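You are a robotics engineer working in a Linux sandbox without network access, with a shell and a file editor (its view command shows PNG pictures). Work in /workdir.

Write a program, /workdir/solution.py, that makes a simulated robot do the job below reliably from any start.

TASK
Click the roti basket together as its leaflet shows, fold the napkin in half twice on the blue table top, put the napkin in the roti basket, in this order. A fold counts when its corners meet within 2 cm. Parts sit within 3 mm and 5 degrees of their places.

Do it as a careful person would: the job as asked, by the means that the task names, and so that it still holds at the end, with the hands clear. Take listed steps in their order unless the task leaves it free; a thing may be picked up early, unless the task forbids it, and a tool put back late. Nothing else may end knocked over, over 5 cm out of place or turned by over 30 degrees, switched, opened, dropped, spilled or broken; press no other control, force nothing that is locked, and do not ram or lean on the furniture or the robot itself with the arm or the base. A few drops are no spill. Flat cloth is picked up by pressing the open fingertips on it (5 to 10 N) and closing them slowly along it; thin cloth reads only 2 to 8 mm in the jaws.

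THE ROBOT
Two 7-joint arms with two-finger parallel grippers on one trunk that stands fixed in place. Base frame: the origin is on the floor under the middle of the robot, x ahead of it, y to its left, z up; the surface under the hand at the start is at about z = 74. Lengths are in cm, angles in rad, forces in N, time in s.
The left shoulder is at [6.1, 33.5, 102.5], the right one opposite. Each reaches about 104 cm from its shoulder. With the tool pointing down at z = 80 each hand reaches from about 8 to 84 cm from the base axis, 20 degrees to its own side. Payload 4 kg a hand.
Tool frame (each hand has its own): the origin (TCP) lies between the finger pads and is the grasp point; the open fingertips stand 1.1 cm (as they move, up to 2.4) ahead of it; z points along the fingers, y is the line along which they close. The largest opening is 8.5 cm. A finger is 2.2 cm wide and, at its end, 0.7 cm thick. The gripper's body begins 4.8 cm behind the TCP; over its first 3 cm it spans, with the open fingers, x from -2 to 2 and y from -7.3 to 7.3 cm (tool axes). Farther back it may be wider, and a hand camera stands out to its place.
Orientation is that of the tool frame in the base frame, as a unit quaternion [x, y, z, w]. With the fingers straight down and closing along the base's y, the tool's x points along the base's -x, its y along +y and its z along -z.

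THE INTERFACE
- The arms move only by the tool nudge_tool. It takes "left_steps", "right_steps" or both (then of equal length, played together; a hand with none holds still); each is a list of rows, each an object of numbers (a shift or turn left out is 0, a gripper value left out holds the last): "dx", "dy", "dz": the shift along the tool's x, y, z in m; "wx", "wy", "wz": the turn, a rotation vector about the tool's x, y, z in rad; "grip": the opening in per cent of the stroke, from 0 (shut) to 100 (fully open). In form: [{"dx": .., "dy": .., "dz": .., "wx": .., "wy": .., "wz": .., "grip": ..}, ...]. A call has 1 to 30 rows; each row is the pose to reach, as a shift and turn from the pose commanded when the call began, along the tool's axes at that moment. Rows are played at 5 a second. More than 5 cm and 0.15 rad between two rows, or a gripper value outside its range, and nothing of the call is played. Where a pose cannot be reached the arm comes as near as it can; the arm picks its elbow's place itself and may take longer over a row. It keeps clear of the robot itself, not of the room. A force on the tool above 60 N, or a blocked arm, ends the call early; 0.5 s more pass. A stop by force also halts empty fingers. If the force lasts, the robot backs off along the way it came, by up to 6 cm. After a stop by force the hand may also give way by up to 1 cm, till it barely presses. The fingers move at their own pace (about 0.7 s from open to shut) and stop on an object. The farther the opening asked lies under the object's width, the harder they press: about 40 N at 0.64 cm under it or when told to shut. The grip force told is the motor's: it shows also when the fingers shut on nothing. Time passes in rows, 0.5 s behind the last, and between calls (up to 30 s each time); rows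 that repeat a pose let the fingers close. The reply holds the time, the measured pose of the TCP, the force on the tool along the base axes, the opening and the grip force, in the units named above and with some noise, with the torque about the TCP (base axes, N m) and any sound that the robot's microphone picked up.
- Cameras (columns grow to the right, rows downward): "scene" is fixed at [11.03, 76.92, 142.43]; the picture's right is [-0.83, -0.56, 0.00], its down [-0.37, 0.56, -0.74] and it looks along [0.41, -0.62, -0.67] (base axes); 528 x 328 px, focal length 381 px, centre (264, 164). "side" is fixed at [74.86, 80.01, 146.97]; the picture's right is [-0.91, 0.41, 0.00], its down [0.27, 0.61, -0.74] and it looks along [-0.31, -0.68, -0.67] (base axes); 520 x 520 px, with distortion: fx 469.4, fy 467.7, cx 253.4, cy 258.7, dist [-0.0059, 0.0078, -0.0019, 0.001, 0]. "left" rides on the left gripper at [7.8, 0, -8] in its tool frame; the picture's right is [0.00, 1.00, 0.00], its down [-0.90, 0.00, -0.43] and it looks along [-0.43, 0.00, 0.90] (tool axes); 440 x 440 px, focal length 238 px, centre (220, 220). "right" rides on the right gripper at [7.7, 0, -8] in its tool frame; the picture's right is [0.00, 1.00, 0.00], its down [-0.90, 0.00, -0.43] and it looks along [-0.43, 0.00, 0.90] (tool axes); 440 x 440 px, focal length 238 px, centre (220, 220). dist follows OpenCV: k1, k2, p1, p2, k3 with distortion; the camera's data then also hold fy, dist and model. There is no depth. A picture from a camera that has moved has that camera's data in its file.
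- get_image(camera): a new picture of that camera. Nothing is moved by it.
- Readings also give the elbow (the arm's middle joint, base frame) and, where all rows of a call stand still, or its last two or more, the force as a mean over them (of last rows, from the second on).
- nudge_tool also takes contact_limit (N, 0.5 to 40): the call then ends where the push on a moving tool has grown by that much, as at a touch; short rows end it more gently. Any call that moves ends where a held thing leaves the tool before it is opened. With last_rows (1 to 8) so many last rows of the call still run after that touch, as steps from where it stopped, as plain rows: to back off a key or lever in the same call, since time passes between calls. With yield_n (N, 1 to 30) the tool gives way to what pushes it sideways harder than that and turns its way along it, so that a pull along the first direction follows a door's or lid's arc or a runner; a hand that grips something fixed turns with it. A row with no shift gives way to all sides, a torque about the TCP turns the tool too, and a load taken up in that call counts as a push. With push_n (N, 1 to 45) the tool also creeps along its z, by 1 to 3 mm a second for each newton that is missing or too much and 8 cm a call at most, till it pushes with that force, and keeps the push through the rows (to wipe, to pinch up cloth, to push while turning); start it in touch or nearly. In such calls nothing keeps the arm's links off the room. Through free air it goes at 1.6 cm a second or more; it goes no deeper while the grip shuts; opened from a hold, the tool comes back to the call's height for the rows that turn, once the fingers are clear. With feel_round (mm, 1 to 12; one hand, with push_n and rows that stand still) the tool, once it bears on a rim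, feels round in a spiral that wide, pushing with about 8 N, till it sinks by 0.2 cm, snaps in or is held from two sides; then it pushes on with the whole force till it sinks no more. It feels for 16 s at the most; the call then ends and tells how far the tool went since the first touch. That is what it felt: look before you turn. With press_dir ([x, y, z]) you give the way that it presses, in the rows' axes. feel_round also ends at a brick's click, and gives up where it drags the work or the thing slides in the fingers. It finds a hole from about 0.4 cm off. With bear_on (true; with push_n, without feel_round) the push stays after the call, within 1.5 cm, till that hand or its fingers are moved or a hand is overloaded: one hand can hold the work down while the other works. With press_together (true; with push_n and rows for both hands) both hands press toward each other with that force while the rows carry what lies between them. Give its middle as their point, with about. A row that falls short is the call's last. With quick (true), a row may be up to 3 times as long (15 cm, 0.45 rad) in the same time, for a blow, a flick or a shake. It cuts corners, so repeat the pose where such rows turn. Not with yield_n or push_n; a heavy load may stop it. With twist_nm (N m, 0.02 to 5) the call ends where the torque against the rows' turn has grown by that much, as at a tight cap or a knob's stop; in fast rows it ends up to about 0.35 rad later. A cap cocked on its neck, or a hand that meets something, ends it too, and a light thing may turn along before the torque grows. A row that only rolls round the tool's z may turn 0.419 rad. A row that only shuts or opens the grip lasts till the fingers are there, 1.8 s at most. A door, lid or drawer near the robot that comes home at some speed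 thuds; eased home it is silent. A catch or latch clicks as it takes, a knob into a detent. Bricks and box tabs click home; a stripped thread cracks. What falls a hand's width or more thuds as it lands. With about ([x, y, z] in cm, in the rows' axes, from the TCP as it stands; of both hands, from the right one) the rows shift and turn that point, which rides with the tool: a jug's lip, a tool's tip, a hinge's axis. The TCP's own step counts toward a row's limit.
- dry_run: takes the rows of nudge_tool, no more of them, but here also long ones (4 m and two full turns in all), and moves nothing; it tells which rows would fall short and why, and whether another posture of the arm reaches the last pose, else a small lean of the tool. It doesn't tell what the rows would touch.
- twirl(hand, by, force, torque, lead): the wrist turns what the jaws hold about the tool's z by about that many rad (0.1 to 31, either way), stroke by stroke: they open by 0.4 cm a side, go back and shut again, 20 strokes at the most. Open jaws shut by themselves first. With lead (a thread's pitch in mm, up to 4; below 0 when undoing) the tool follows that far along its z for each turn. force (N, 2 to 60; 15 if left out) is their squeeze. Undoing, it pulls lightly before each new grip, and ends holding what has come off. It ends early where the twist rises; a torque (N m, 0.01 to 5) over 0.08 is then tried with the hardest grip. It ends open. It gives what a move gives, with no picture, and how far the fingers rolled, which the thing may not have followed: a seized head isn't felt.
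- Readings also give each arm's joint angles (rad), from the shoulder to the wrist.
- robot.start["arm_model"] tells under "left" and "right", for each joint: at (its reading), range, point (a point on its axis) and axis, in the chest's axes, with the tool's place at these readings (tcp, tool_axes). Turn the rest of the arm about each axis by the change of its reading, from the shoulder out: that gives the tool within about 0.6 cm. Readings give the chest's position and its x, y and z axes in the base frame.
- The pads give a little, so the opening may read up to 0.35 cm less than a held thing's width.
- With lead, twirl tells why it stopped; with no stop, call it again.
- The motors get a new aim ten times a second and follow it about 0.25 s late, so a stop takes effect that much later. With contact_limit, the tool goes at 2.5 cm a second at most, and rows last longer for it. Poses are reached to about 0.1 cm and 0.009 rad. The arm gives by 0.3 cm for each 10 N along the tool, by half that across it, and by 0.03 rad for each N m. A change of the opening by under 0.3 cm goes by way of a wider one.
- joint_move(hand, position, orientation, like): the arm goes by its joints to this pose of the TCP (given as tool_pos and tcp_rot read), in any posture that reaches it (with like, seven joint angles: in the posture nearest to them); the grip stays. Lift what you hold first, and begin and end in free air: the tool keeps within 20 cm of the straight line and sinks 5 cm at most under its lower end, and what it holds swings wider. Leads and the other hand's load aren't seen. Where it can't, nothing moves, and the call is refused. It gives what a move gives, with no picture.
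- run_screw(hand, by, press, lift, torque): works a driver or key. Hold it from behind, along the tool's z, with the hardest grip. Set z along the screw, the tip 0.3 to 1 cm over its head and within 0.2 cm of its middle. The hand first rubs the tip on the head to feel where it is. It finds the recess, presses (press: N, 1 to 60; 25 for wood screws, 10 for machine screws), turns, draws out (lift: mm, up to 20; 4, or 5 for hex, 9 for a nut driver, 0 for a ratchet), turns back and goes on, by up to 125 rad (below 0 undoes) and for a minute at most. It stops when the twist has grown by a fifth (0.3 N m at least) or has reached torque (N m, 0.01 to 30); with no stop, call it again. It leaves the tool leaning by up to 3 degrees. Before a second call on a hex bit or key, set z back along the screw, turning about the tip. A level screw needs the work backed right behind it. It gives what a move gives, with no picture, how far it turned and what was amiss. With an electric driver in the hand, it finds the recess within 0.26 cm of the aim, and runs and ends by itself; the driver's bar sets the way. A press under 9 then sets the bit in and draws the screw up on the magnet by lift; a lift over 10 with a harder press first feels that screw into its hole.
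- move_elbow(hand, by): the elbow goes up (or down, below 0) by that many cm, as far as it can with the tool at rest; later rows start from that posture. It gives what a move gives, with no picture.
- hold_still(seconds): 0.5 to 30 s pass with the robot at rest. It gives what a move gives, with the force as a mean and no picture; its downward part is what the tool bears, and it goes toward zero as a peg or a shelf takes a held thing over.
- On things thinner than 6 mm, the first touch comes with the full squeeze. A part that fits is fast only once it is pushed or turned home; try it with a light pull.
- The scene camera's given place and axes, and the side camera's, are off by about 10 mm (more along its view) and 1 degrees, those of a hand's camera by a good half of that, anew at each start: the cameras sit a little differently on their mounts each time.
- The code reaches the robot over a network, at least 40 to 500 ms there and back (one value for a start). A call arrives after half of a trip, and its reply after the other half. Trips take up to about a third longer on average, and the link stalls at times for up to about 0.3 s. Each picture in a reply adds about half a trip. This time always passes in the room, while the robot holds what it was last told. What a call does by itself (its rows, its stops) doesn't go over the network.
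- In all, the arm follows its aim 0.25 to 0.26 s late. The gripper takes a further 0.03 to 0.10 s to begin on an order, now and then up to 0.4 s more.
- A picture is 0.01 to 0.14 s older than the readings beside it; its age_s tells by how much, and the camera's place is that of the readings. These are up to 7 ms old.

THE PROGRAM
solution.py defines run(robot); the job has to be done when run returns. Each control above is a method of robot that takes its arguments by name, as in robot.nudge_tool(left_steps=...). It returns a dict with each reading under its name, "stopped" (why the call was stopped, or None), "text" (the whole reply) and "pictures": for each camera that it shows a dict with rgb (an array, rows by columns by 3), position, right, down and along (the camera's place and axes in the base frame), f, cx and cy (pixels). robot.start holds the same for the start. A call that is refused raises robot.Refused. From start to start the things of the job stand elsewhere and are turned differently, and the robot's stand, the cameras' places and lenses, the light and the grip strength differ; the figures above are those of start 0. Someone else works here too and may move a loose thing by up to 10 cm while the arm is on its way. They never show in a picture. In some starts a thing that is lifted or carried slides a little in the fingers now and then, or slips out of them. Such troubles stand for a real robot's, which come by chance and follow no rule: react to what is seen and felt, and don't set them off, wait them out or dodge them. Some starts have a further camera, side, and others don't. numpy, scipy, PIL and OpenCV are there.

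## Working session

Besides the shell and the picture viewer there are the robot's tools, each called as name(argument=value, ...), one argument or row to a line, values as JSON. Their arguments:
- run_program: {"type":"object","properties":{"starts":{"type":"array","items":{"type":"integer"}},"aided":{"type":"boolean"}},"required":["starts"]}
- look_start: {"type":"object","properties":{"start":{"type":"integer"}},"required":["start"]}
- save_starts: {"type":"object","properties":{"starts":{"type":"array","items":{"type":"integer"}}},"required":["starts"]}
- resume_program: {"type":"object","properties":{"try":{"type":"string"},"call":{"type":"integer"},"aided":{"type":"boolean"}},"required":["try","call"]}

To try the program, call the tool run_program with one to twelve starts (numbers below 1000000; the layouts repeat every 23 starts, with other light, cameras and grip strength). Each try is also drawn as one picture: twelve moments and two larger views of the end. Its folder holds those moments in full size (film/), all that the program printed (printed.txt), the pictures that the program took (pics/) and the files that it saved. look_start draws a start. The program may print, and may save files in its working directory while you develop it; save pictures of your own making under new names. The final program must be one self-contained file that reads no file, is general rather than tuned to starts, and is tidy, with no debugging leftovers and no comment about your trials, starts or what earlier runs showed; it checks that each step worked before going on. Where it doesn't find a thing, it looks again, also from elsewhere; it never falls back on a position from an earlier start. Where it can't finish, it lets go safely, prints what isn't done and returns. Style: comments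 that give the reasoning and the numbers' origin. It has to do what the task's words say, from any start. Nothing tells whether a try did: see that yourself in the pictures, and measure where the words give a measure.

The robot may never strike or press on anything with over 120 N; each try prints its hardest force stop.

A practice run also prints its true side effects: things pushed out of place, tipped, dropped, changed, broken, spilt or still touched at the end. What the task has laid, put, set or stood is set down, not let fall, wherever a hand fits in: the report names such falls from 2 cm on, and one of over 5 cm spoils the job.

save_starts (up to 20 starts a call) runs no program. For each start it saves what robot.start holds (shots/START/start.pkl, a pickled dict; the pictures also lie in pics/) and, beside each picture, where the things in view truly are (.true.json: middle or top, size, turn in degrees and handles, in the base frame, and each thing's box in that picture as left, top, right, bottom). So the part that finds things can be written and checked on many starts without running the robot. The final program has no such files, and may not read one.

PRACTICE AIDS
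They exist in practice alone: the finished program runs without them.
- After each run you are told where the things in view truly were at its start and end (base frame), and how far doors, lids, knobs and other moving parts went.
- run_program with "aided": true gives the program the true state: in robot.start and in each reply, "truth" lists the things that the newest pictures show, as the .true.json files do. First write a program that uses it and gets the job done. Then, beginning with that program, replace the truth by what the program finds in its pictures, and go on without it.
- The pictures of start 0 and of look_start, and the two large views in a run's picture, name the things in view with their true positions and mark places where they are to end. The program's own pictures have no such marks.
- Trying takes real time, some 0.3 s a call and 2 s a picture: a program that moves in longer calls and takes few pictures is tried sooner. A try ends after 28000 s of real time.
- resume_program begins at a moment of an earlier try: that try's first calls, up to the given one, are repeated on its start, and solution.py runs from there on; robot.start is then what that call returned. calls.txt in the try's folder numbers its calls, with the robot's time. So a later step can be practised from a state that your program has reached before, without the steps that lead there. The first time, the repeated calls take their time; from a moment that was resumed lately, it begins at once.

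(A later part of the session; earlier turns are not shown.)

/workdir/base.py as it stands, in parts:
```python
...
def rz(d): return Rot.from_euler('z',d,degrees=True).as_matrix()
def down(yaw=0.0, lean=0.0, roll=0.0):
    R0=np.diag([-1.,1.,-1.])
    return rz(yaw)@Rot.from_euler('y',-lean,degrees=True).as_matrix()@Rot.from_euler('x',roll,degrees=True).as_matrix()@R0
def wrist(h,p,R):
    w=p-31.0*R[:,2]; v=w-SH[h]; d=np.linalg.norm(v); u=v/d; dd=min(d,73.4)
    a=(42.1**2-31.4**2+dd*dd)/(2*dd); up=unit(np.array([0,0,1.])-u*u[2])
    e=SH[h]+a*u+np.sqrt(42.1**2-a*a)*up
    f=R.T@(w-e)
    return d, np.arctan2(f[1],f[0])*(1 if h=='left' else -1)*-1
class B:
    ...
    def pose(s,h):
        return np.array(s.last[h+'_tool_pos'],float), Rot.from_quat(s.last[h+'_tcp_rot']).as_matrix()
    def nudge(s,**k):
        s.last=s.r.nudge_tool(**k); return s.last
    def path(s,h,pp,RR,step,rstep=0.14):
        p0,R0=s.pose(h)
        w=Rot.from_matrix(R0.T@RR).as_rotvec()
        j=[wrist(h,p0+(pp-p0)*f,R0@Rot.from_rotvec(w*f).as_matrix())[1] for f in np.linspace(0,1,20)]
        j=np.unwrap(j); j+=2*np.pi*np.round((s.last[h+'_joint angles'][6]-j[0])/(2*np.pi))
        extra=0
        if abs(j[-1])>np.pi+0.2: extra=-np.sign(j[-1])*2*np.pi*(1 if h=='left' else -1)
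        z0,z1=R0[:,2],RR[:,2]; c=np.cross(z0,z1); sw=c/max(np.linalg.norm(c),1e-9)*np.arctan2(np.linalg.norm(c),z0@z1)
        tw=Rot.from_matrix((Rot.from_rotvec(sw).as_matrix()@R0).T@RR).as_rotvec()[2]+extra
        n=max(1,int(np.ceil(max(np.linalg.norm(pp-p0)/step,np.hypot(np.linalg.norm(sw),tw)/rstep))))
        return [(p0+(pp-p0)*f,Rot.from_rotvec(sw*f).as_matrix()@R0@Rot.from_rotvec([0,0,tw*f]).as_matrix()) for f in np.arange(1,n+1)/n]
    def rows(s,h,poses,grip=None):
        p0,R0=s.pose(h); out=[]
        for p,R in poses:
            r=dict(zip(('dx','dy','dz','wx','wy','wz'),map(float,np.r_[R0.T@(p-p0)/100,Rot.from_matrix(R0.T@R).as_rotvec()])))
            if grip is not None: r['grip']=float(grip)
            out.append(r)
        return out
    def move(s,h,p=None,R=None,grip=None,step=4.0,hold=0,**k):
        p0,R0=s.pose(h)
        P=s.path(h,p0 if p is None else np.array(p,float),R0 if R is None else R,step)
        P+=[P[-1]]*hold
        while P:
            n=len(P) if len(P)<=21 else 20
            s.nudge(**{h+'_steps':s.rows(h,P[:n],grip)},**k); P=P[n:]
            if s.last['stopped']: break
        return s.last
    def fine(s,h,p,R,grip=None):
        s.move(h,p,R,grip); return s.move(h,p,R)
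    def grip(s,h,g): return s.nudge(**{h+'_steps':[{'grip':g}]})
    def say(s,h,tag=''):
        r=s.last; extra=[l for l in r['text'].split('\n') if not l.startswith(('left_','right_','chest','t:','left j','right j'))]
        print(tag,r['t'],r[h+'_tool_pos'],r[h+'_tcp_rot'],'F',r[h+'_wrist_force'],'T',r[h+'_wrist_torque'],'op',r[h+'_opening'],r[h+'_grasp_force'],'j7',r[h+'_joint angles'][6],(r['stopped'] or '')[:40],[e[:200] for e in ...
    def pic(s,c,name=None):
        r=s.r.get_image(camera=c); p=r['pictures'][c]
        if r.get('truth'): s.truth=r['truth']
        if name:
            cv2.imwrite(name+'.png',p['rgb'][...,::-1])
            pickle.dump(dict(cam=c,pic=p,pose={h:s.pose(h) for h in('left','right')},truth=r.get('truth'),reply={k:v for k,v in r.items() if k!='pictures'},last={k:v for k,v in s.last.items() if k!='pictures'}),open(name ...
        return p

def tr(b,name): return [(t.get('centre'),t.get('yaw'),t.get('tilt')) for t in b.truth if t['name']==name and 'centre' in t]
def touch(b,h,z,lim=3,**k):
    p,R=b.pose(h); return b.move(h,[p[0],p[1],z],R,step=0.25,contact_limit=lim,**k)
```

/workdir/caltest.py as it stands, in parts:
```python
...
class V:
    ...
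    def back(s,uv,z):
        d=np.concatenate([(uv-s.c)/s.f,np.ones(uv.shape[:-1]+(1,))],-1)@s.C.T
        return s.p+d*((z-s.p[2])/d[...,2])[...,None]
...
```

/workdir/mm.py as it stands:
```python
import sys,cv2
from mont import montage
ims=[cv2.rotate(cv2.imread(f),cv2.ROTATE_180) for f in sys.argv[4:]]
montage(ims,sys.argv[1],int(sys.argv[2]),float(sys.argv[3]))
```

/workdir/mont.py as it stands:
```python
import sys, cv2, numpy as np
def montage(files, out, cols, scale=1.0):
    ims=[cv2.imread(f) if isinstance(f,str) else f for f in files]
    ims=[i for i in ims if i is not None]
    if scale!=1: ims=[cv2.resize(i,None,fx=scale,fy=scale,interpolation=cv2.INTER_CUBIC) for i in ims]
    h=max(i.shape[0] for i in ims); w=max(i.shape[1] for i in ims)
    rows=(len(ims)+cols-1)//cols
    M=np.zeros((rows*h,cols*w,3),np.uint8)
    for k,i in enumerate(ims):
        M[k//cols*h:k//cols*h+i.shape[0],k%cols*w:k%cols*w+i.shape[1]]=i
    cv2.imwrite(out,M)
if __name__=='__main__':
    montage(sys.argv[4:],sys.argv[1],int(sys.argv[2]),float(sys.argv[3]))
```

```bash
cd /workdir; d=$(ls -d runs/* | tail -1); cat $d/printed.txt | cut -c1-330;  python3 mm.py v/m.png 3 1.3 $d/t_{held,side,side2,over,pushed,done}.png
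```

```text
t 122.0 [57.57, -42.99, 77.59] [1.0, -0.024, 0.001, -0.001] F [0.4, 0.2, 0.9] T [-0.02, 0.01, 0.03] op 2.06 0.1 j7 0.028 stopped in row 7 (right hand): the force []
pull 127.5 [57.54, -42.97, 78.56] [1.0, -0.024, -0.002, 0.002] F [-0.4, 0.3, 0.4] T [-0.01, 0.03, 0.02] op 0.42 36.2 j7 0.026  []
[([57.5, -43.0, 76.1], 87.0, 0), ([48.7, 42.1, 74.8], 159.0, 0)] [([57.6, -37.9, 76.2], -93.0, 0)]
t 130.2 [57.67, -42.96, 77.72] [1.0, -0.024, 0.001, 0.002] F [0.3, 0.0, 0.4] T [-0.01, -0.09, 0.03] op 0.42 35.8 j7 0.024 stopped in row 6 (right hand): the force []
t 141.3 [43.7, -29.85, 76.46] [0.701, 0.713, 0.001, 0.001] F [0.2, -0.1, 0.5] T [0.02, 0.05, 0.01] op 3.0 0.0 j7 0.922 stopped in row 5 (right hand): the force []
grip 143.9 [43.68, -29.83, 76.69] [0.701, 0.713, 0.0, 0.0] F [0.4, 0.0, 0.5] T [0.02, 0.0, -0.02] op 1.18 39.8 j7 0.927  []
[([43.5, -29.9, 82.4], -89.0, 0), ([74.8, -32.1, 74.6], -77.0, 0)]
 155.2 [45.95, 6.93, 85.98] [0.606, 0.606, -0.365, 0.363] F [-0.3, -0.3, 0.5] T [0.0, -0.02, 0.02] op 2.05 0.0 j7 -0.326  []
[ 47.5138417  -37.37140684   0.        ]
[([47.5, -37.4, 79.9], -93.0, 1), ([74.8, -32.1, 74.6], -77.0, 0)]
in 173.4 [47.37, -37.5, 81.2] [0.725, 0.689, 0.003, 0.003] F [0.7, 0.2, 1.2] T [0.01, -0.01, 0.0] op 1.18 40.0 j7 1.164 stopped in row 5 (right hand): the force []
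[([47.4, -37.5, 79.1], -93.0, 0), ([74.8, -32.1, 74.6], -77.0, 0)]
push5 176.5 [47.45, -37.51, 80.89] [0.725, 0.688, 0.001, 0.001] F [-0.6, 0.0, 0.7] T [-0.05, 0.01, -0.02] op 1.18 40.0 j7 1.161  []
[([47.4, -37.5, 78.8], -93.0, 0), ([74.8, -32.1, 74.6], -77.0, 0)] [([57.6, -37.9, 76.2], -93.0, 0)]
push10 179.6 [47.46, -37.5, 80.34] [0.726, 0.688, 0.001, 0.001] F [-1.9, 0.1, 8.5] T [0.04, 0.17, -0.01] op 1.18 39.7 j7 1.154  ['heard: snap']
[([47.5, -37.5, 78.3], -93.0, 0), ([74.8, -32.1, 74.6], -77.0, 0)] [([57.6, -38.0, 76.2], -93.0, 0)]
push15 182.7 [47.46, -37.5, 80.34] [0.726, 0.688, 0.001, 0.001] F [-3.3, 0.9, 14.5] T [0.05, 0.14, 0.03] op 1.18 39.3 j7 1.154  []
[([47.5, -37.5, 78.3], -93.0, 0), ([74.8, -32.1, 74.6], -77.0, 0)] [([57.6, -38.0, 76.2], -93.0, 0)]
push20 185.8 [47.47, -37.49, 80.33] [0.725, 0.688, 0.001, 0.002] F [-4.4, 0.3, 19.5] T [0.08, 0.17, -0.02] op 1.18 40.1 j7 1.154  []
[([47.5, -37.5, 78.3], -93.0, 0), ([74.8, -32.1, 74.6], -77.0, 0)] [([57.6, -38.0, 76.2], -93.0, 0)]
push30 189.0 [47.47, -37.5, 80.33] [0.725, 0.688, 0.002, 0.003] F [-5.8, 0.5, 27.7] T [0.11, 0.21, -0.02] op 1.18 39.6 j7 1.152  []
[([47.5, -37.5, 78.3], -93.0, 0), ([74.8, -32.1, 74.6], -77.0, 0)] [([57.6, -38.0, 76.2], -93.0, 0)]
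open 191.9 [47.51, -37.53, 80.32] [0.725, 0.688, 0.001, 0.001] F [-0.5, 1.0, 1.0] T [0.0, 0.01, -0.02] op 3.0 0.0 j7 1.154  []
[([47.5, -37.5, 78.3], -93.0, 0), ([74.8, -32.1, 74.6], -77.0, 0)] [([57.6, -38.0, 76.2], -93.0, 0)]
```

View /workdir/v/m.png

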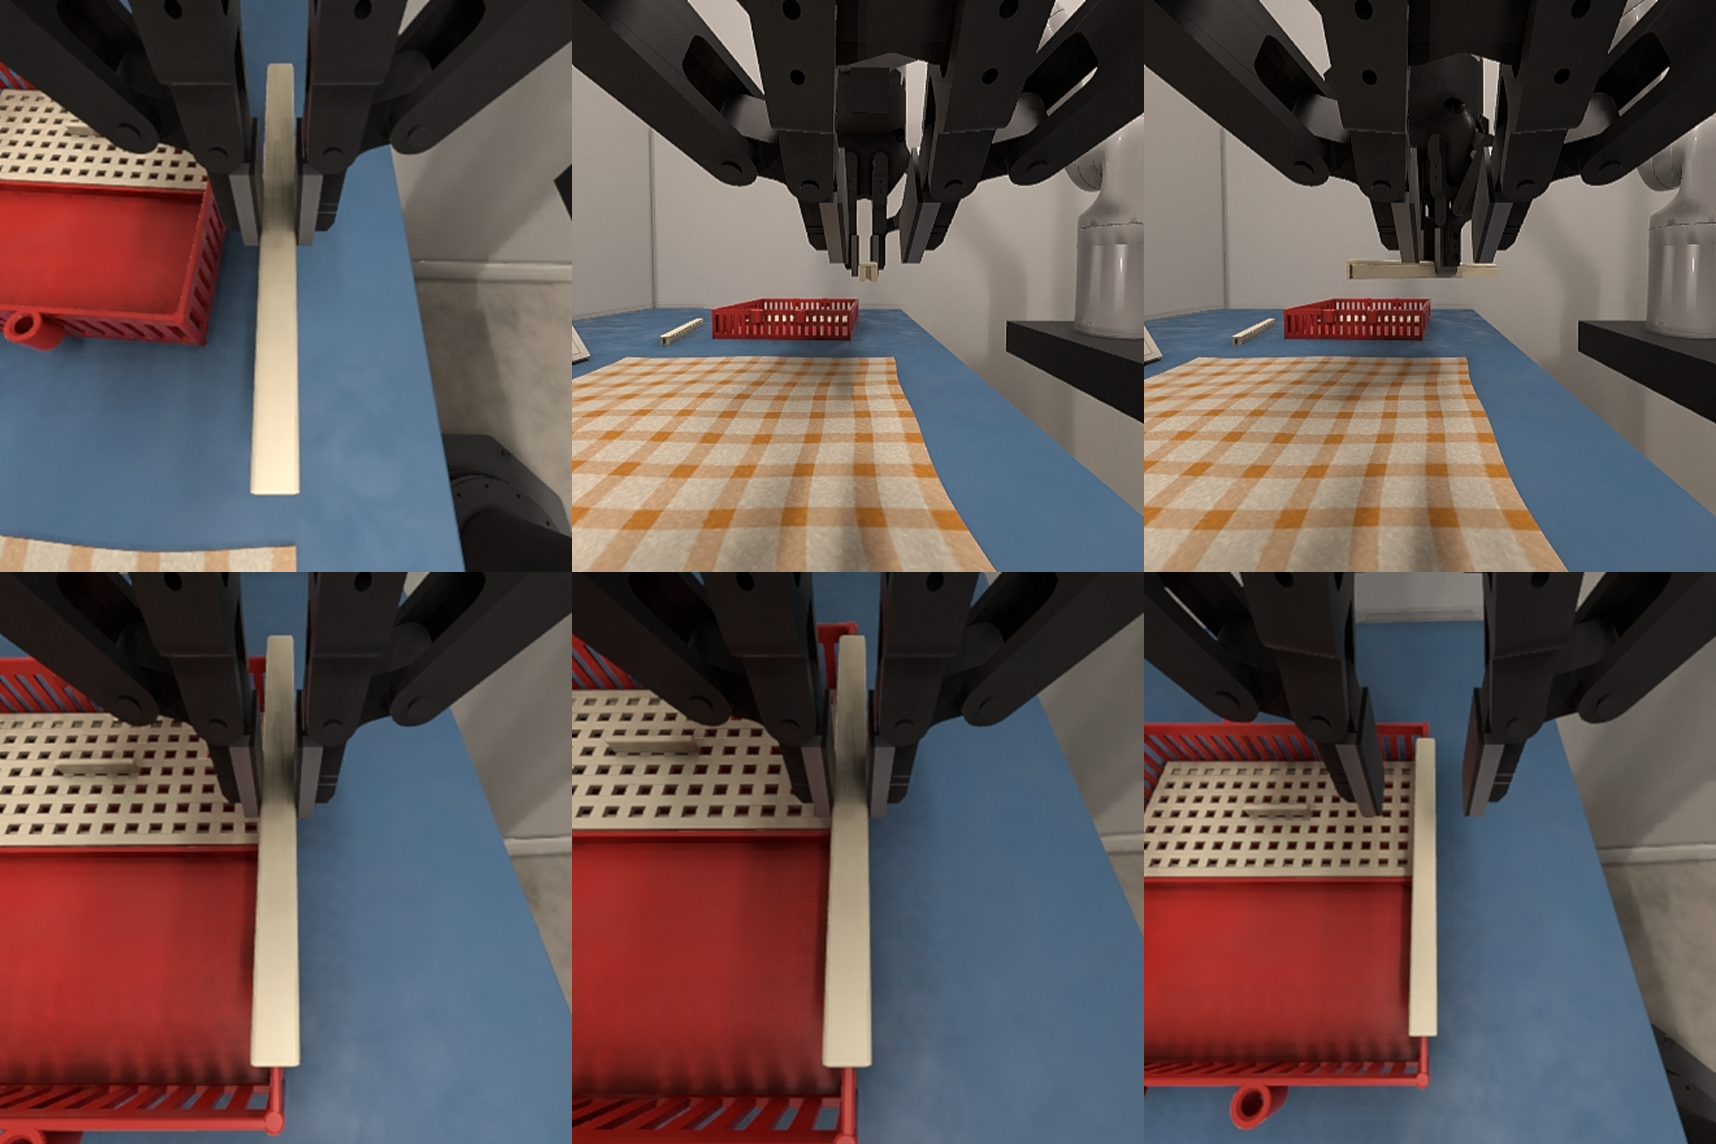

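```bash
cd /workdir
cat > e5.py <<'E'
def run(robot):
    b=B(robot)
    b.move('right',[45,-35,95],down(-90),grip=35)
    h='left'; c=np.array([68.0,26.8,79.5])
    R=down(180,-42); G=c+[-3.0,0,-0.8]; p=G-1.7*R[:,2]
    b.move(h,[55,26.8,95],down(180),grip=35); b.say(h); print(b.last['left_joint angles'])
    b.move(h,p-5*R[:,2],R); b.say(h); print(b.last['left_joint angles'],b.last['left_elbow']); b.pic(h,'h_pre')
    b.fine(h,p,R); b.grip(h,0); b.say(h,'grip'); b.move(h,p+[0,0,3],R,step=0.5); b.say(h,'lift'); b.pic(h,'h_held'); print(tr(b,'basket handle'))
    c2=np.array([52,0,83.]); T=rz(-90)
    b.move(h,c2+T@(p-c),T@R); b.fine(h,c2+T@(p-c),T@R); b.say(h,'over'); print(b.last['left_joint angles'],b.last['left_elbow'])
    h='right'; R2=down(90,35); q=c2-1.7*R2[:,2]
    b.move(h,q-8*R2[:,2],R2); b.say(h); print(b.last['right_joint angles']); b.pic(h,'h_see'); print(tr(b,'basket handle'))
    print(robot.dry_run(right_steps=[{'dz':0.04},{'dz':0.08}])['text'])
    b.move(h,q,R2,step=1,contact_limit=4); b.say(h,'at'); b.pic(h,'h_at'); b.pic('side','h_s'); b.pic('left','h_l')
    b.grip(h,0); b.say(h,'grip'); b.say('left'); b.grip('left',35); p,R=b.pose('left'); b.move('left',p-6*R[:,2],R); b.pic(h,'h_got'); print(tr(b,'basket handle'))
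    b.move('left',[45,30,95],down(90))
    for side in (1,):
        s=np.array([57.6,-38.0,0])+rz(-93)@[-11.0*side,0,0]; R3=down(-3,35); print(s)
        b.move(h,s+[0,0,86]-1.7*R3[:,2],R3); b.fine(h,s+[0,0,84]-1.7*R3[:,2],R3); b.say(h); print(b.last['right_joint angles']); b.pic(h,'h_over'); print(tr(b,'basket handle'))
        touch(b,h,80,3); b.say(h,'in'); b.pic(h,'h_in'); print(tr(b,'basket handle'))
        for f in (5,10,15,20):
            b.nudge(right_steps=[{}]*8,push_n=f,press_dir=list(R3.T@[0,0,-1])); b.say(h,f'push{f}'); b.pic(h); print(tr(b,'basket handle'),tr(b,'roti basket'))
        b.grip(h,35); p,R=b.pose(h); b.move(h,p-6*R[:,2],R); b.pic(h,'h_done'); print(tr(b,'basket handle'))
E
cat base.py e5.py > solution.py
```

```text
(no output)
```

resume_program(
  try="runs/006_start0",
  call=62,
  aided=true,
)

```text
start 0: the program ran to its end; ended at 197 s after 45 calls; force stops 0; side effects: none; picture: runs/008_start0/film.png
truly, at the start (base frame, cm): roti basket middle [57.6, -37.9, 76.2], turned -93.0 degrees; steam grid middle [49.2, 22.5, 74.8], turned 91.0 degrees; steam grid middle [48.7, 42.1, 74.8], turned 159.0 degrees; basket handle middle [68.0, 33.8, 77.2], turned -90.0 degrees; rim trim middle [43.7, -29.8, 74.6], turned -89.0 degrees; basket handle middle [68.0, 26.8, 77.2], turned -90.0 degrees; rim trim middle [74.8, -32.1, 74.6], turned -77.0 degrees; napkin middle [57.6, -2.8, 74.0], its own corners [[41.2, 12.2, 74.1], [42.6, -18.0, 74.1], [73.0, -17.3, 74.2], [71.6, 13.0, 74.1]], 100% lying open; blue table top top [70.0, -6.7, 74.0], turned -90.0 degrees; roti basket top [57.6, -37.9, 75.2], turned -93.0 degrees; roti basket leaflet middle [86.2, 4.4, 87.3], turned -90.0 degrees
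truly, at the end (base frame, cm): roti basket middle [57.6, -39.6, 76.2], turned -93.0 degrees; steam grid middle [57.6, -44.6, 75.2], turned 88.0 degrees; steam grid middle [48.7, 42.1, 74.8], turned 159.0 degrees; basket handle middle [68.0, 33.8, 77.2], turned -90.0 degrees; basket handle middle [54.1, 8.3, 74.7], turned 78.0 degrees; rim trim middle [74.8, -32.1, 74.6], turned -77.0 degrees; napkin middle [57.6, -2.8, 74.0], its own corners [[41.2, 12.2, 74.1], [42.6, -18.0, 74.1], [73.0, -17.3, 74.2], [71.6, 13.0, 74.1]], 100% lying open; blue table top top [70.0, -6.7, 74.0], turned -90.0 degrees; roti basket top [57.6, -39.6, 75.2], turned -93.0 degrees; roti basket leaflet middle [86.2, 4.4, 87.3], turned -90.0 degrees
.0, 0.9] T [-0.02, -0.02, -0.04] op 1.0 40.3 j7 3.074  ['left hand out of reach, approached as far as the arm can: row 1 (row 1: joint 5, 7 at its end (1 is at the shoulder); short by 0.4 cm and 0.14 rad)']
[-0.304, 0.838, -0.735, 1.843, 3.044, -0.328, 3.074] [35.44, 42.9, 131.04]
 154.6 [51.95, -5.53, 90.98] [0.675, -0.674, -0.215, -0.211] F [-0.7, -0.7, 0.0] T [0.01, 0.01, -0.01] op 2.98 0.0 j7 -1.312  []
[0.089, 0.609, -0.175, 1.7, -0.703, 0.829, -1.312]
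[([68.0, 33.8, 77.2], -90.0, 0), ([56.1, 5.8, 79.9], -94.0, 45)]
every row is in reach
at 159.7 [51.92, -0.87, 84.42] [-0.673, 0.676, 0.21, 0.212] F [0.4, 0.0, 0.5] T [-0.02, 0.02, -0.02] op 2.98 0.1 j7 -1.267  []
grip 162.9 [51.98, -0.88, 84.33] [-0.673, 0.676, 0.21, 0.212] F [0.1, 0.4, -0.4] T [0.01, -0.01, 0.04] op 0.0 31.9 j7 -1.267  []
 162.9 [54.28, 8.4, 83.59] [0.953, -0.004, 0.08, 0.293] F [0.3, -0.4, -0.5] T [-0.02, -0.02, -0.01] op 1.0 39.7 j7 3.074  []
[([68.0, 33.8, 77.2], -90.0, 0), ([54.1, 8.3, 74.7], 78.0, 92)]
[ 58.17569552 -27.01507512   0.        ]
 172.9 [57.17, -26.99, 85.34] [0.023, 0.953, -0.011, 0.301] F [-0.4, -0.9, 0.6] T [0.05, 0.01, 0.03] op 0.0 32.6 j7 -2.314  []
[0.052, 0.529, -0.204, 2.178, -1.018, -0.297, -2.314]
[([68.0, 33.8, 77.2], -90.0, 0), ([54.1, 8.3, 74.7], 78.0, 92)]
in 180.0 [57.22, -26.9, 80.38] [0.023, 0.953, -0.011, 0.3] F [0.0, -0.1, 0.6] T [0.03, 0.02, 0.0] op 0.0 32.3 j7 -2.482 stopped in row 2 (right hand): the force []
[([68.0, 33.8, 77.2], -90.0, 0), ([54.1, 8.3, 74.7], 78.0, 92)]
push5 183.1 [57.21, -26.91, 80.37] [0.023, 0.953, -0.011, 0.302] F [-0.6, -0.1, 4.5] T [-0.02, -0.01, 0.02] op 0.0 31.8 j7 -2.491  []
[([68.0, 33.8, 77.2], -90.0, 0), ([54.1, 8.3, 74.7], 78.0, 92)] [([57.6, -37.9, 76.2], -93.0, 0)]
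push10 186.2 [57.2, -26.9, 80.37] [0.022, 0.952, -0.012, 0.304] F [-1.5, 0.1, 10.6] T [-0.11, 0.0, 0.01] op 0.0 32.1 j7 -2.494  []
[([68.0, 33.8, 77.2], -90.0, 0), ([54.1, 8.3, 74.7], 78.0, 92)] [([57.6, -37.9, 76.2], -93.0, 0)]
push15 189.3 [57.2, -26.9, 80.36] [0.023, 0.952, -0.012, 0.305] F [-3.7, -0.5, 16.4] T [-0.13, -0.01, -0.05] op 0.0 32.2 j7 -2.498  []
[([68.0, 33.8, 77.2], -90.0, 0), ([54.1, 8.3, 74.7], 78.0, 92)] [([57.6, -37.9, 76.2], -93.0, 0)]
push20 192.4 [57.21, -26.9, 80.35] [0.022, 0.951, -0.013, 0.307] F [-6.8, -0.5, 22.1] T [-0.17, -0.01, -0.01] op 0.0 31.8 j7 -2.501  []
[([68.0, 33.8, 77.2], -90.0, 0), ([54.1, 8.3, 74.7], 78.0, 92)] [([57.6, -37.9, 76.2], -93.0, 0)]
[([68.0, 33.8, 77.2], -90.0, 0), ([54.1, 8.3, 74.7], 78.0, 92)]
```

```bash
cd /workdir; d=$(ls -d runs/* | tail -1); head -c 3500 $d/printed.txt | cut -c1-260;  python3 mm.py v/m.png 3 1.2 $d/h_{held,see,at,s,over,done}.png
```

```text
 124.3 [54.98, 26.75, 94.96] [1.0, -0.002, 0.0, -0.003] F [-0.4, 0.0, 0.7] T [0.0, -0.06, -0.01] op 3.0 0.0 j7 -0.002  []
[0.297, 0.52, 0.269, 1.492, -0.14, 1.147, -0.002]
 126.8 [60.51, 26.78, 83.8] [0.934, 0.002, 0.358, 0.001] F [-0.2, 0.3, -0.5] T [0.03, 0.01, 0.01] op 3.0 0.1 j7 0.024  []
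[0.234, 0.621, 0.077, 2.203, -0.201, -0.412, 0.024] [29.86, 28.02, 136.76]
grip 131.3 [63.95, 26.73, 80.0] [0.932, 0.001, 0.362, -0.002] F [0.9, 1.0, 1.0] T [0.0, -0.03, 0.02] op 1.0 39.9 j7 0.012  []
lift 133.4 [63.9, 26.87, 82.96] [0.934, -0.003, 0.358, 0.003] F [-0.6, 0.1, -0.8] T [0.01, -0.01, 0.0] op 1.0 40.2 j7 0.024  []
[([68.0, 33.8, 77.2], -90.0, 0), ([67.9, 26.8, 80.1], -90.0, 1)]
over 148.2 [54.29, 8.39, 83.6] [0.953, -0.004, 0.08, 0.293] F [0.4, 0.0, 0.9] T [-0.02, -0.02, -0.04] op 1.0 40.3 j7 3.074  ['left hand out of reach, approached as far as the arm can: row 1 (row 1: joint 5, 7 at its end (1 is at the shoulder); short by 0.4 cm 
[-0.304, 0.838, -0.735, 1.843, 3.044, -0.328, 3.074] [35.44, 42.9, 131.04]
 154.6 [51.95, -5.53, 90.98] [0.675, -0.674, -0.215, -0.211] F [-0.7, -0.7, 0.0] T [0.01, 0.01, -0.01] op 2.98 0.0 j7 -1.312  []
[0.089, 0.609, -0.175, 1.7, -0.703, 0.829, -1.312]
[([68.0, 33.8, 77.2], -90.0, 0), ([56.1, 5.8, 79.9], -94.0, 45)]
every row is in reach
at 159.7 [51.92, -0.87, 84.42] [-0.673, 0.676, 0.21, 0.212] F [0.4, 0.0, 0.5] T [-0.02, 0.02, -0.02] op 2.98 0.1 j7 -1.267  []
grip 162.9 [51.98, -0.88, 84.33] [-0.673, 0.676, 0.21, 0.212] F [0.1, 0.4, -0.4] T [0.01, -0.01, 0.04] op 0.0 31.9 j7 -1.267  []
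 162.9 [54.28, 8.4, 83.59] [0.953, -0.004, 0.08, 0.293] F [0.3, -0.4, -0.5] T [-0.02, -0.02, -0.01] op 1.0 39.7 j7 3.074  []
[([68.0, 33.8, 77.2], -90.0, 0), ([54.1, 8.3, 74.7], 78.0, 92)]
[ 58.17569552 -27.01507512   0.        ]
 172.9 [57.17, -26.99, 85.34] [0.023, 0.953, -0.011, 0.301] F [-0.4, -0.9, 0.6] T [0.05, 0.01, 0.03] op 0.0 32.6 j7 -2.314  []
[0.052, 0.529, -0.204, 2.178, -1.018, -0.297, -2.314]
[([68.0, 33.8, 77.2], -90.0, 0), ([54.1, 8.3, 74.7], 78.0, 92)]
in 180.0 [57.22, -26.9, 80.38] [0.023, 0.953, -0.011, 0.3] F [0.0, -0.1, 0.6] T [0.03, 0.02, 0.0] op 0.0 32.3 j7 -2.482 stopped in row 2 (right hand): the force []
[([68.0, 33.8, 77.2], -90.0, 0), ([54.1, 8.3, 74.7], 78.0, 92)]
push5 183.1 [57.21, -26.91, 80.37] [0.023, 0.953, -0.011, 0.302] F [-0.6, -0.1, 4.5] T [-0.02, -0.01, 0.02] op 0.0 31.8 j7 -2.491  []
[([68.0, 33.8, 77.2], -90.0, 0), ([54.1, 8.3, 74.7], 78.0, 92)] [([57.6, -37.9, 76.2], -93.0, 0)]
push10 186.2 [57.2, -26.9, 80.37] [0.022, 0.952, -0.012, 0.304] F [-1.5, 0.1, 10.6] T [-0.11, 0.0, 0.01] op 0.0 32.1 j7 -2.494  []
[([68.0, 33.8, 77.2], -90.0, 0), ([54.1, 8.3, 74.7], 78.0, 92)] [([57.6, -37.9, 76.2], -93.0, 0)]
push15 189.3 [57.2, -26.9, 80.36] [0.023, 0.952, -0.012, 0.305] F [-3.7, -0.5, 16.4] T [-0.13, -0.01, -0.05] op 0.0 32.2 j7 -2.498  []
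[([68.0, 33.8, 77.2], -90.0, 0), ([54.1, 8.3, 74.7], 78.0, 92)] [([57.6, -37.9, 76.2], -93.0, 0)]
push20 192.4 [57.21, -26.9, 80.35] [0.022, 0.951, -0.013, 0.307] F [-6.8, -0.5, 22.1] T [-0.17, -0.01, -0.01] op 0.0 31.8 j7 -2.501  []
[([68.0, 33.8, 77.2], -90.0, 0), ([54.1, 8.3, 74.7], 78.0, 92)] [([57.6, -37.9, 76.2], -93.0, 0)]
[([68.0, 33.8, 77.2], -90.0, 0), ([54.1, 8.3, 74.7], 78.0, 92)]
```

View /workdir/v/m.png

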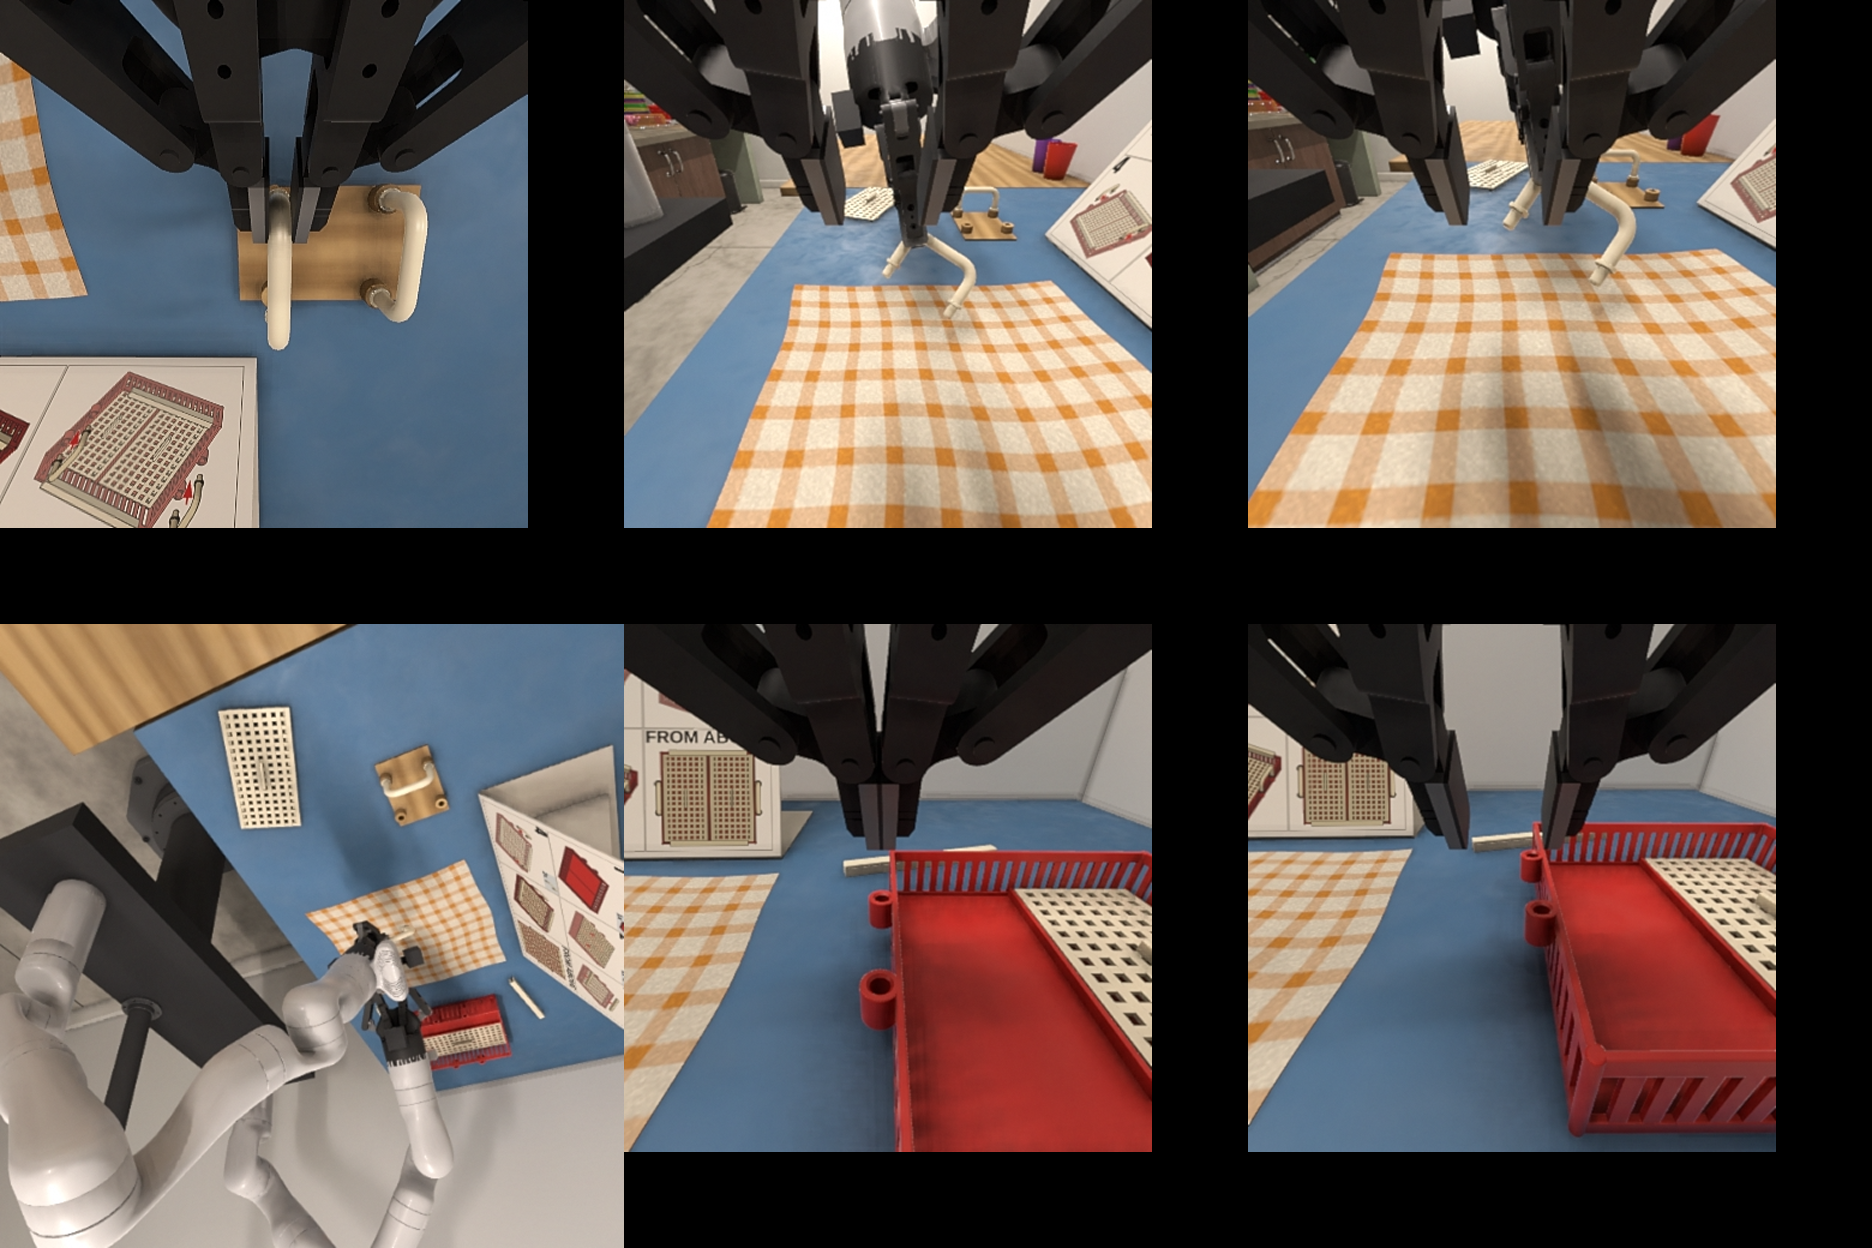

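```bash
cd /workdir; python3 - <<'E'
s=open('base.py').read()
a=s.index("        j=[wrist("); b=s.index("        z0,z1=")
s=s[:a]+s[b:]
s=s.replace("def path(s,h,pp,RR,step,rstep=0.14):","def path(s,h,pp,RR,step,rstep=0.14,long=False):")
s=s.replace(".as_rotvec()[2]+extra\n",".as_rotvec()[2]\n        if long: tw-=np.sign(tw)*2*np.pi\n")
s=s.replace("""        P=s.path(h,p0 if p is None else np.array(p,float),R0 if R is None else R,step)
""","""        p=p0 if p is None else np.array(p,float); R=R0 if R is None else R
        long=False
        if np.linalg.norm(Rot.from_matrix(R0.T@R).as_rotvec())>0.3:
            for long in (False,True,False):
                t=s.r.dry_run(**{h+'_steps':s.rows(h,s.path(h,p,R,10,0.5,long))})
                if 'every row' in t['text']: break
                print('dry',long,t)
        P=s.path(h,p,R,step,long=long)
""")
open('base.py','w').write(s)
E
cat base.py e5.py > solution.py
```

```text
(no output)
```

resume_program(
  try="runs/006_start0",
  call=62,
  aided=true,
)

```text
start 0: the program ran to its end; ended at 191 s after 52 calls; force stops 0; side effects: none; picture: runs/009_start0/film.png
truly, at the start (base frame, cm): roti basket middle [57.6, -37.9, 76.2], turned -93.0 degrees; steam grid middle [49.2, 22.5, 74.8], turned 91.0 degrees; steam grid middle [48.7, 42.1, 74.8], turned 159.0 degrees; basket handle middle [68.0, 33.8, 77.2], turned -90.0 degrees; rim trim middle [43.7, -29.8, 74.6], turned -89.0 degrees; basket handle middle [68.0, 26.8, 77.2], turned -90.0 degrees; rim trim middle [74.8, -32.1, 74.6], turned -77.0 degrees; napkin middle [57.6, -2.8, 74.0], its own corners [[41.2, 12.2, 74.1], [42.6, -18.0, 74.1], [73.0, -17.3, 74.2], [71.6, 13.0, 74.1]], 100% lying open; blue table top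 top [70.0, -6.7, 74.0], turned -90.0 degrees; roti basket top [57.6, -37.9, 75.2], turned -93.0 degrees; roti basket leaflet middle [86.2, 4.4, 87.3], turned -90.0 degrees
truly, at the end (base frame, cm): roti basket middle [57.6, -39.6, 76.2], turned -93.0 degrees; steam grid middle [57.5, -44.6, 75.2], turned 88.0 degrees; steam grid middle [48.7, 42.1, 74.8], turned 159.0 degrees; basket handle middle [68.0, 33.8, 77.2], turned -90.0 degrees; rim trim middle [43.7, -29.8, 74.6], turned -89.0 degrees; basket handle middle [55.1, 1.3, 74.7], turned 0.0 degrees; rim trim middle [74.8, -32.1, 74.6], turned -77.0 degrees; napkin middle [57.6, -2.8, 74.0], its own corners [[41.2, 12.2, 74.1], [42.6, -18.0, 74.1], [73.0, -17.3, 74.2], [71.6, 13.0, 74.1]], 100% lying open; blue table top top [70.0, -6.7, 74.0], turned -90.0 degrees; roti basket top [57.6, -39.6, 75.2], turned -93.0 degrees; roti basket leaflet middle [86.2, 4.4, 87.3], turned -90.0 degrees
each, approached as far as the arm can: row 2 (row 2: joint 7 at its end (1 is at the shoulder); short by 1.3 cm and 0.14 rad)']
[-0.208, 1.815, -2.456, 1.709, 1.627, 1.916, 3.058]
[([68.0, 33.8, 77.2], -90.0, 0), ([52.0, 0.1, 80.7], -180.0, 0)]
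right hand would fall short: row 1, 2 (row 1: joint 7 at its end (1 is at the shoulder); short by 0.9 cm and 0.0 rad; another posture of the arm reaches the last pose)
at 151.8 [51.24, -8.12, 91.15] [-0.58, 0.767, 0.219, 0.166] F [-0.4, -0.7, 0.6] T [-0.02, 0.01, -0.01] op 2.98 0.0 j7 3.056  ['right hand out of reach, approached as far as the arm can: row 1 (row 1: joint 7 at its end (1 is at the shoulder); short by 0.8 cm and 0.017 rad)']
grip 155.2 [51.25, -8.13, 91.16] [-0.58, 0.767, 0.219, 0.166] F [-0.6, 1.0, 0.3] T [0.02, 0.01, 0.03] op 0.0 32.6 j7 3.056  []
 155.2 [51.97, 4.09, 83.42] [0.661, -0.659, 0.254, 0.254] F [-0.2, 0.1, 0.5] T [0.0, -0.01, -0.01] op 1.0 39.9 j7 0.895  []
[([68.0, 33.8, 77.2], -90.0, 0), ([55.1, 1.3, 74.7], 0.0, 93)]
[ 58.17569552 -27.01507512   0.        ]
 166.7 [57.14, -27.01, 85.47] [0.027, 0.954, -0.011, 0.299] F [1.0, 0.2, -1.1] T [-0.01, 0.01, 0.02] op 0.0 32.2 j7 1.564  []
[-0.586, 1.463, -1.744, 2.152, 1.993, 1.682, 1.564]
[([68.0, 33.8, 77.2], -90.0, 0), ([55.1, 1.3, 74.7], 0.0, 93)]
in 173.7 [57.18, -27.05, 80.4] [0.026, 0.954, -0.01, 0.3] F [-0.3, 0.2, -0.1] T [0.04, 0.0, -0.01] op 0.0 31.9 j7 1.534 stopped in row 2 (right hand): the force []
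[([68.0, 33.8, 77.2], -90.0, 0), ([55.1, 1.3, 74.7], 0.0, 93)]
push5 176.8 [57.18, -27.06, 80.39] [0.026, 0.953, -0.011, 0.302] F [-0.7, -0.4, 6.0] T [-0.05, -0.01, -0.02] op 0.0 32.4 j7 1.527  []
[([68.0, 33.8, 77.2], -90.0, 0), ([55.1, 1.3, 74.7], 0.0, 93)] [([57.7, -38.0, 76.2], -93.0, 0)]
push10 179.9 [57.18, -27.06, 80.39] [0.026, 0.952, -0.011, 0.304] F [-1.5, 0.2, 10.9] T [-0.08, 0.04, 0.01] op 0.0 32.1 j7 1.524  []
[([68.0, 33.8, 77.2], -90.0, 0), ([55.1, 1.3, 74.7], 0.0, 93)] [([57.7, -38.0, 76.2], -93.0, 0)]
push15 183.1 [57.18, -27.05, 80.38] [0.025, 0.951, -0.012, 0.306] F [-3.2, -1.3, 16.3] T [-0.13, 0.02, -0.02] op 0.0 31.8 j7 1.52  []
[([68.0, 33.8, 77.2], -90.0, 0), ([55.1, 1.3, 74.7], 0.0, 93)] [([57.7, -38.0, 76.2], -93.0, 0)]
push20 186.2 [57.19, -27.04, 80.37] [0.026, 0.951, -0.013, 0.308] F [-5.9, -1.4, 20.6] T [-0.14, 0.03, -0.02] op 0.0 32.3 j7 1.517  []
[([68.0, 33.8, 77.2], -90.0, 0), ([55.1, 1.3, 74.7], 0.0, 93)] [([57.7, -38.0, 76.2], -93.0, 0)]
[([68.0, 33.8, 77.2], -90.0, 0), ([55.1, 1.3, 74.7], 0.0, 93)]
```

```bash
cd /workdir; d=$(ls -d runs/* | tail -1); head -c 2000 $d/printed.txt | cut -c1-460;  python3 mm.py v/m.png 3 1.0 $d/h_{see,at,l,got,over,done}.png
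```

```text
 125.0 [55.08, 26.74, 95.01] [1.0, -0.001, -0.001, 0.001] F [0.0, 0.1, 0.7] T [-0.01, -0.02, -0.01] op 3.0 0.0 j7 0.003  []
[0.291, 0.522, 0.267, 1.487, -0.147, 1.152, 0.003]
 127.9 [60.47, 26.86, 83.71] [0.934, 0.001, 0.358, -0.001] F [0.0, 0.2, -0.4] T [-0.02, 0.01, -0.02] op 3.0 0.1 j7 0.012  []
[0.248, 0.623, 0.093, 2.204, -0.194, -0.408, 0.012] [30.02, 27.54, 136.73]
grip 132.5 [64.01, 26.79, 79.98] [0.933, -0.001, 0.359, 0.0] F [0.3, 0.6, 0.3] T [-0.02, 0.01, 0.04] op 1.0 39.9 j7 0.0  []
lift 134.7 [63.94, 26.81, 83.04] [0.933, -0.001, 0.359, 0.0] F [0.4, 0.5, 0.6] T [0.07, 0.07, 0.01] op 1.0 39.5 j7 0.014  []
[([68.0, 33.8, 77.2], -90.0, 0), ([67.9, 26.8, 80.3], -90.0, 0)]
over 141.2 [51.99, 4.09, 83.44] [0.661, -0.659, 0.254, 0.254] F [0.4, -0.1, -0.2] T [0.01, 0.01, 0.0] op 1.0 39.8 j7 0.895  []
[-0.454, 1.161, -1.148, 1.759, 0.579, 0.51, 0.895] [40.13, 50.63, 119.49]
dry False {'stopped': None, 'text': 'right hand would fall short: row 7 (row 7: joint 7 at its end (1 is at the shoulder); short by 2.6 cm and 0.297 rad; another posture of the arm reaches the last pose)', 'right hand would fall short': 'row 7 (row 7: joint 7 at its end (1 is at the shoulder); short by 2.6 cm and 0.297 rad; another posture of the arm reaches the last pose)', 'truth': [{'name': 'roti basket', 'centre': [57.6, -37.9, 76.2], 'size': [23.4, 20
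```

View /workdir/v/m.png

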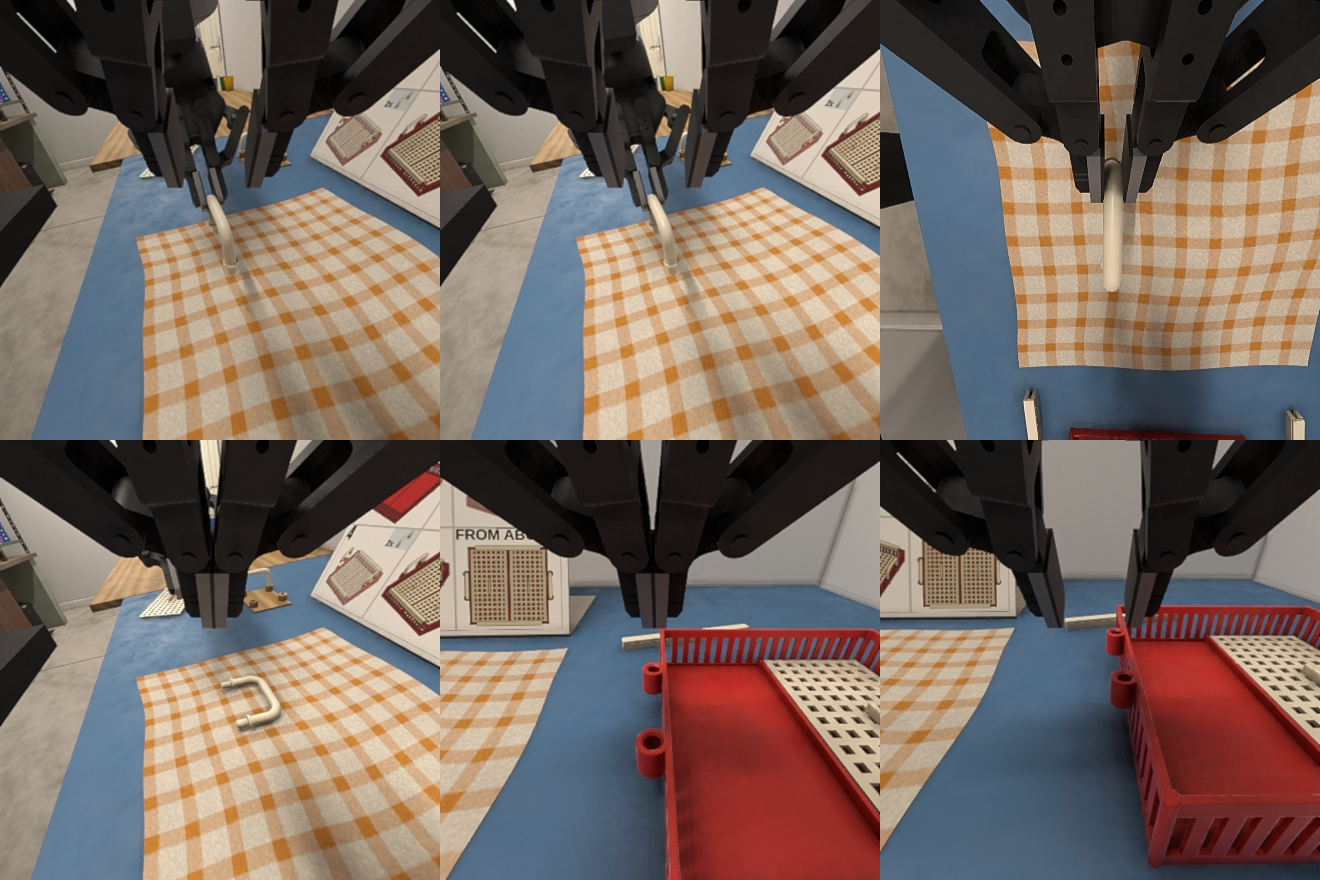

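```bash
cd /workdir; python3 - <<'E'
s=open('base.py').read()
s=s.replace("""        p0,R0=s.pose(h); out=[]
        for p,R in poses:
            r=dict(zip(('dx','dy','dz','wx','wy','wz'),map(float,np.r_[R0.T@(p-p0)/100,Rot.from_matrix(R0.T@R).as_rotvec()])))
""","""        p0,R0=s.pose(h); out=[]; wl=np.zeros(3)
        for p,R in poses:
            w=Rot.from_matrix(R0.T@R).as_rotvec(); n=np.linalg.norm(w)
            if n>1e-6:
                w2=w-2*np.pi*w/n
                if np.linalg.norm(w2-wl)<np.linalg.norm(w-wl): w=w2
            wl=w
            r=dict(zip(('dx','dy','dz','wx','wy','wz'),map(float,np.r_[R0.T@(p-p0)/100,w])))
""")
s=s.replace("print('dry',long,t)","print('dry',long,t['text'])")
open('base.py','w').write(s)
s=open('e5.py').read()
s=s.replace("b.pic(h); print(tr(b,'basket handle'),tr(b,'roti basket'))","pass")
s+='''    h='right'; R=down(-93); s=np.array([57.6,-37.9,0])+rz(-93)@[0,-10.1,0]
    b.move(h,s+[0,0,88],R,grip=30); b.fine(h,s+[0,0,78],R); b.last=robot.hold_still(seconds=2); b.say(h,'tare'); b.grip(h,0); b.say(h,'grip')
    b.move(h,s+[0,0,81],R,step=0.5); b.last=robot.hold_still(seconds=2); b.say(h,'held'); b.pic(h,'b_held'); print(tr(b,'roti basket'),tr(b,'basket handle'))
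'''
open('e5.py','w').write(s)
E
cat base.py e5.py > solution.py
```

```text
(no output)
```

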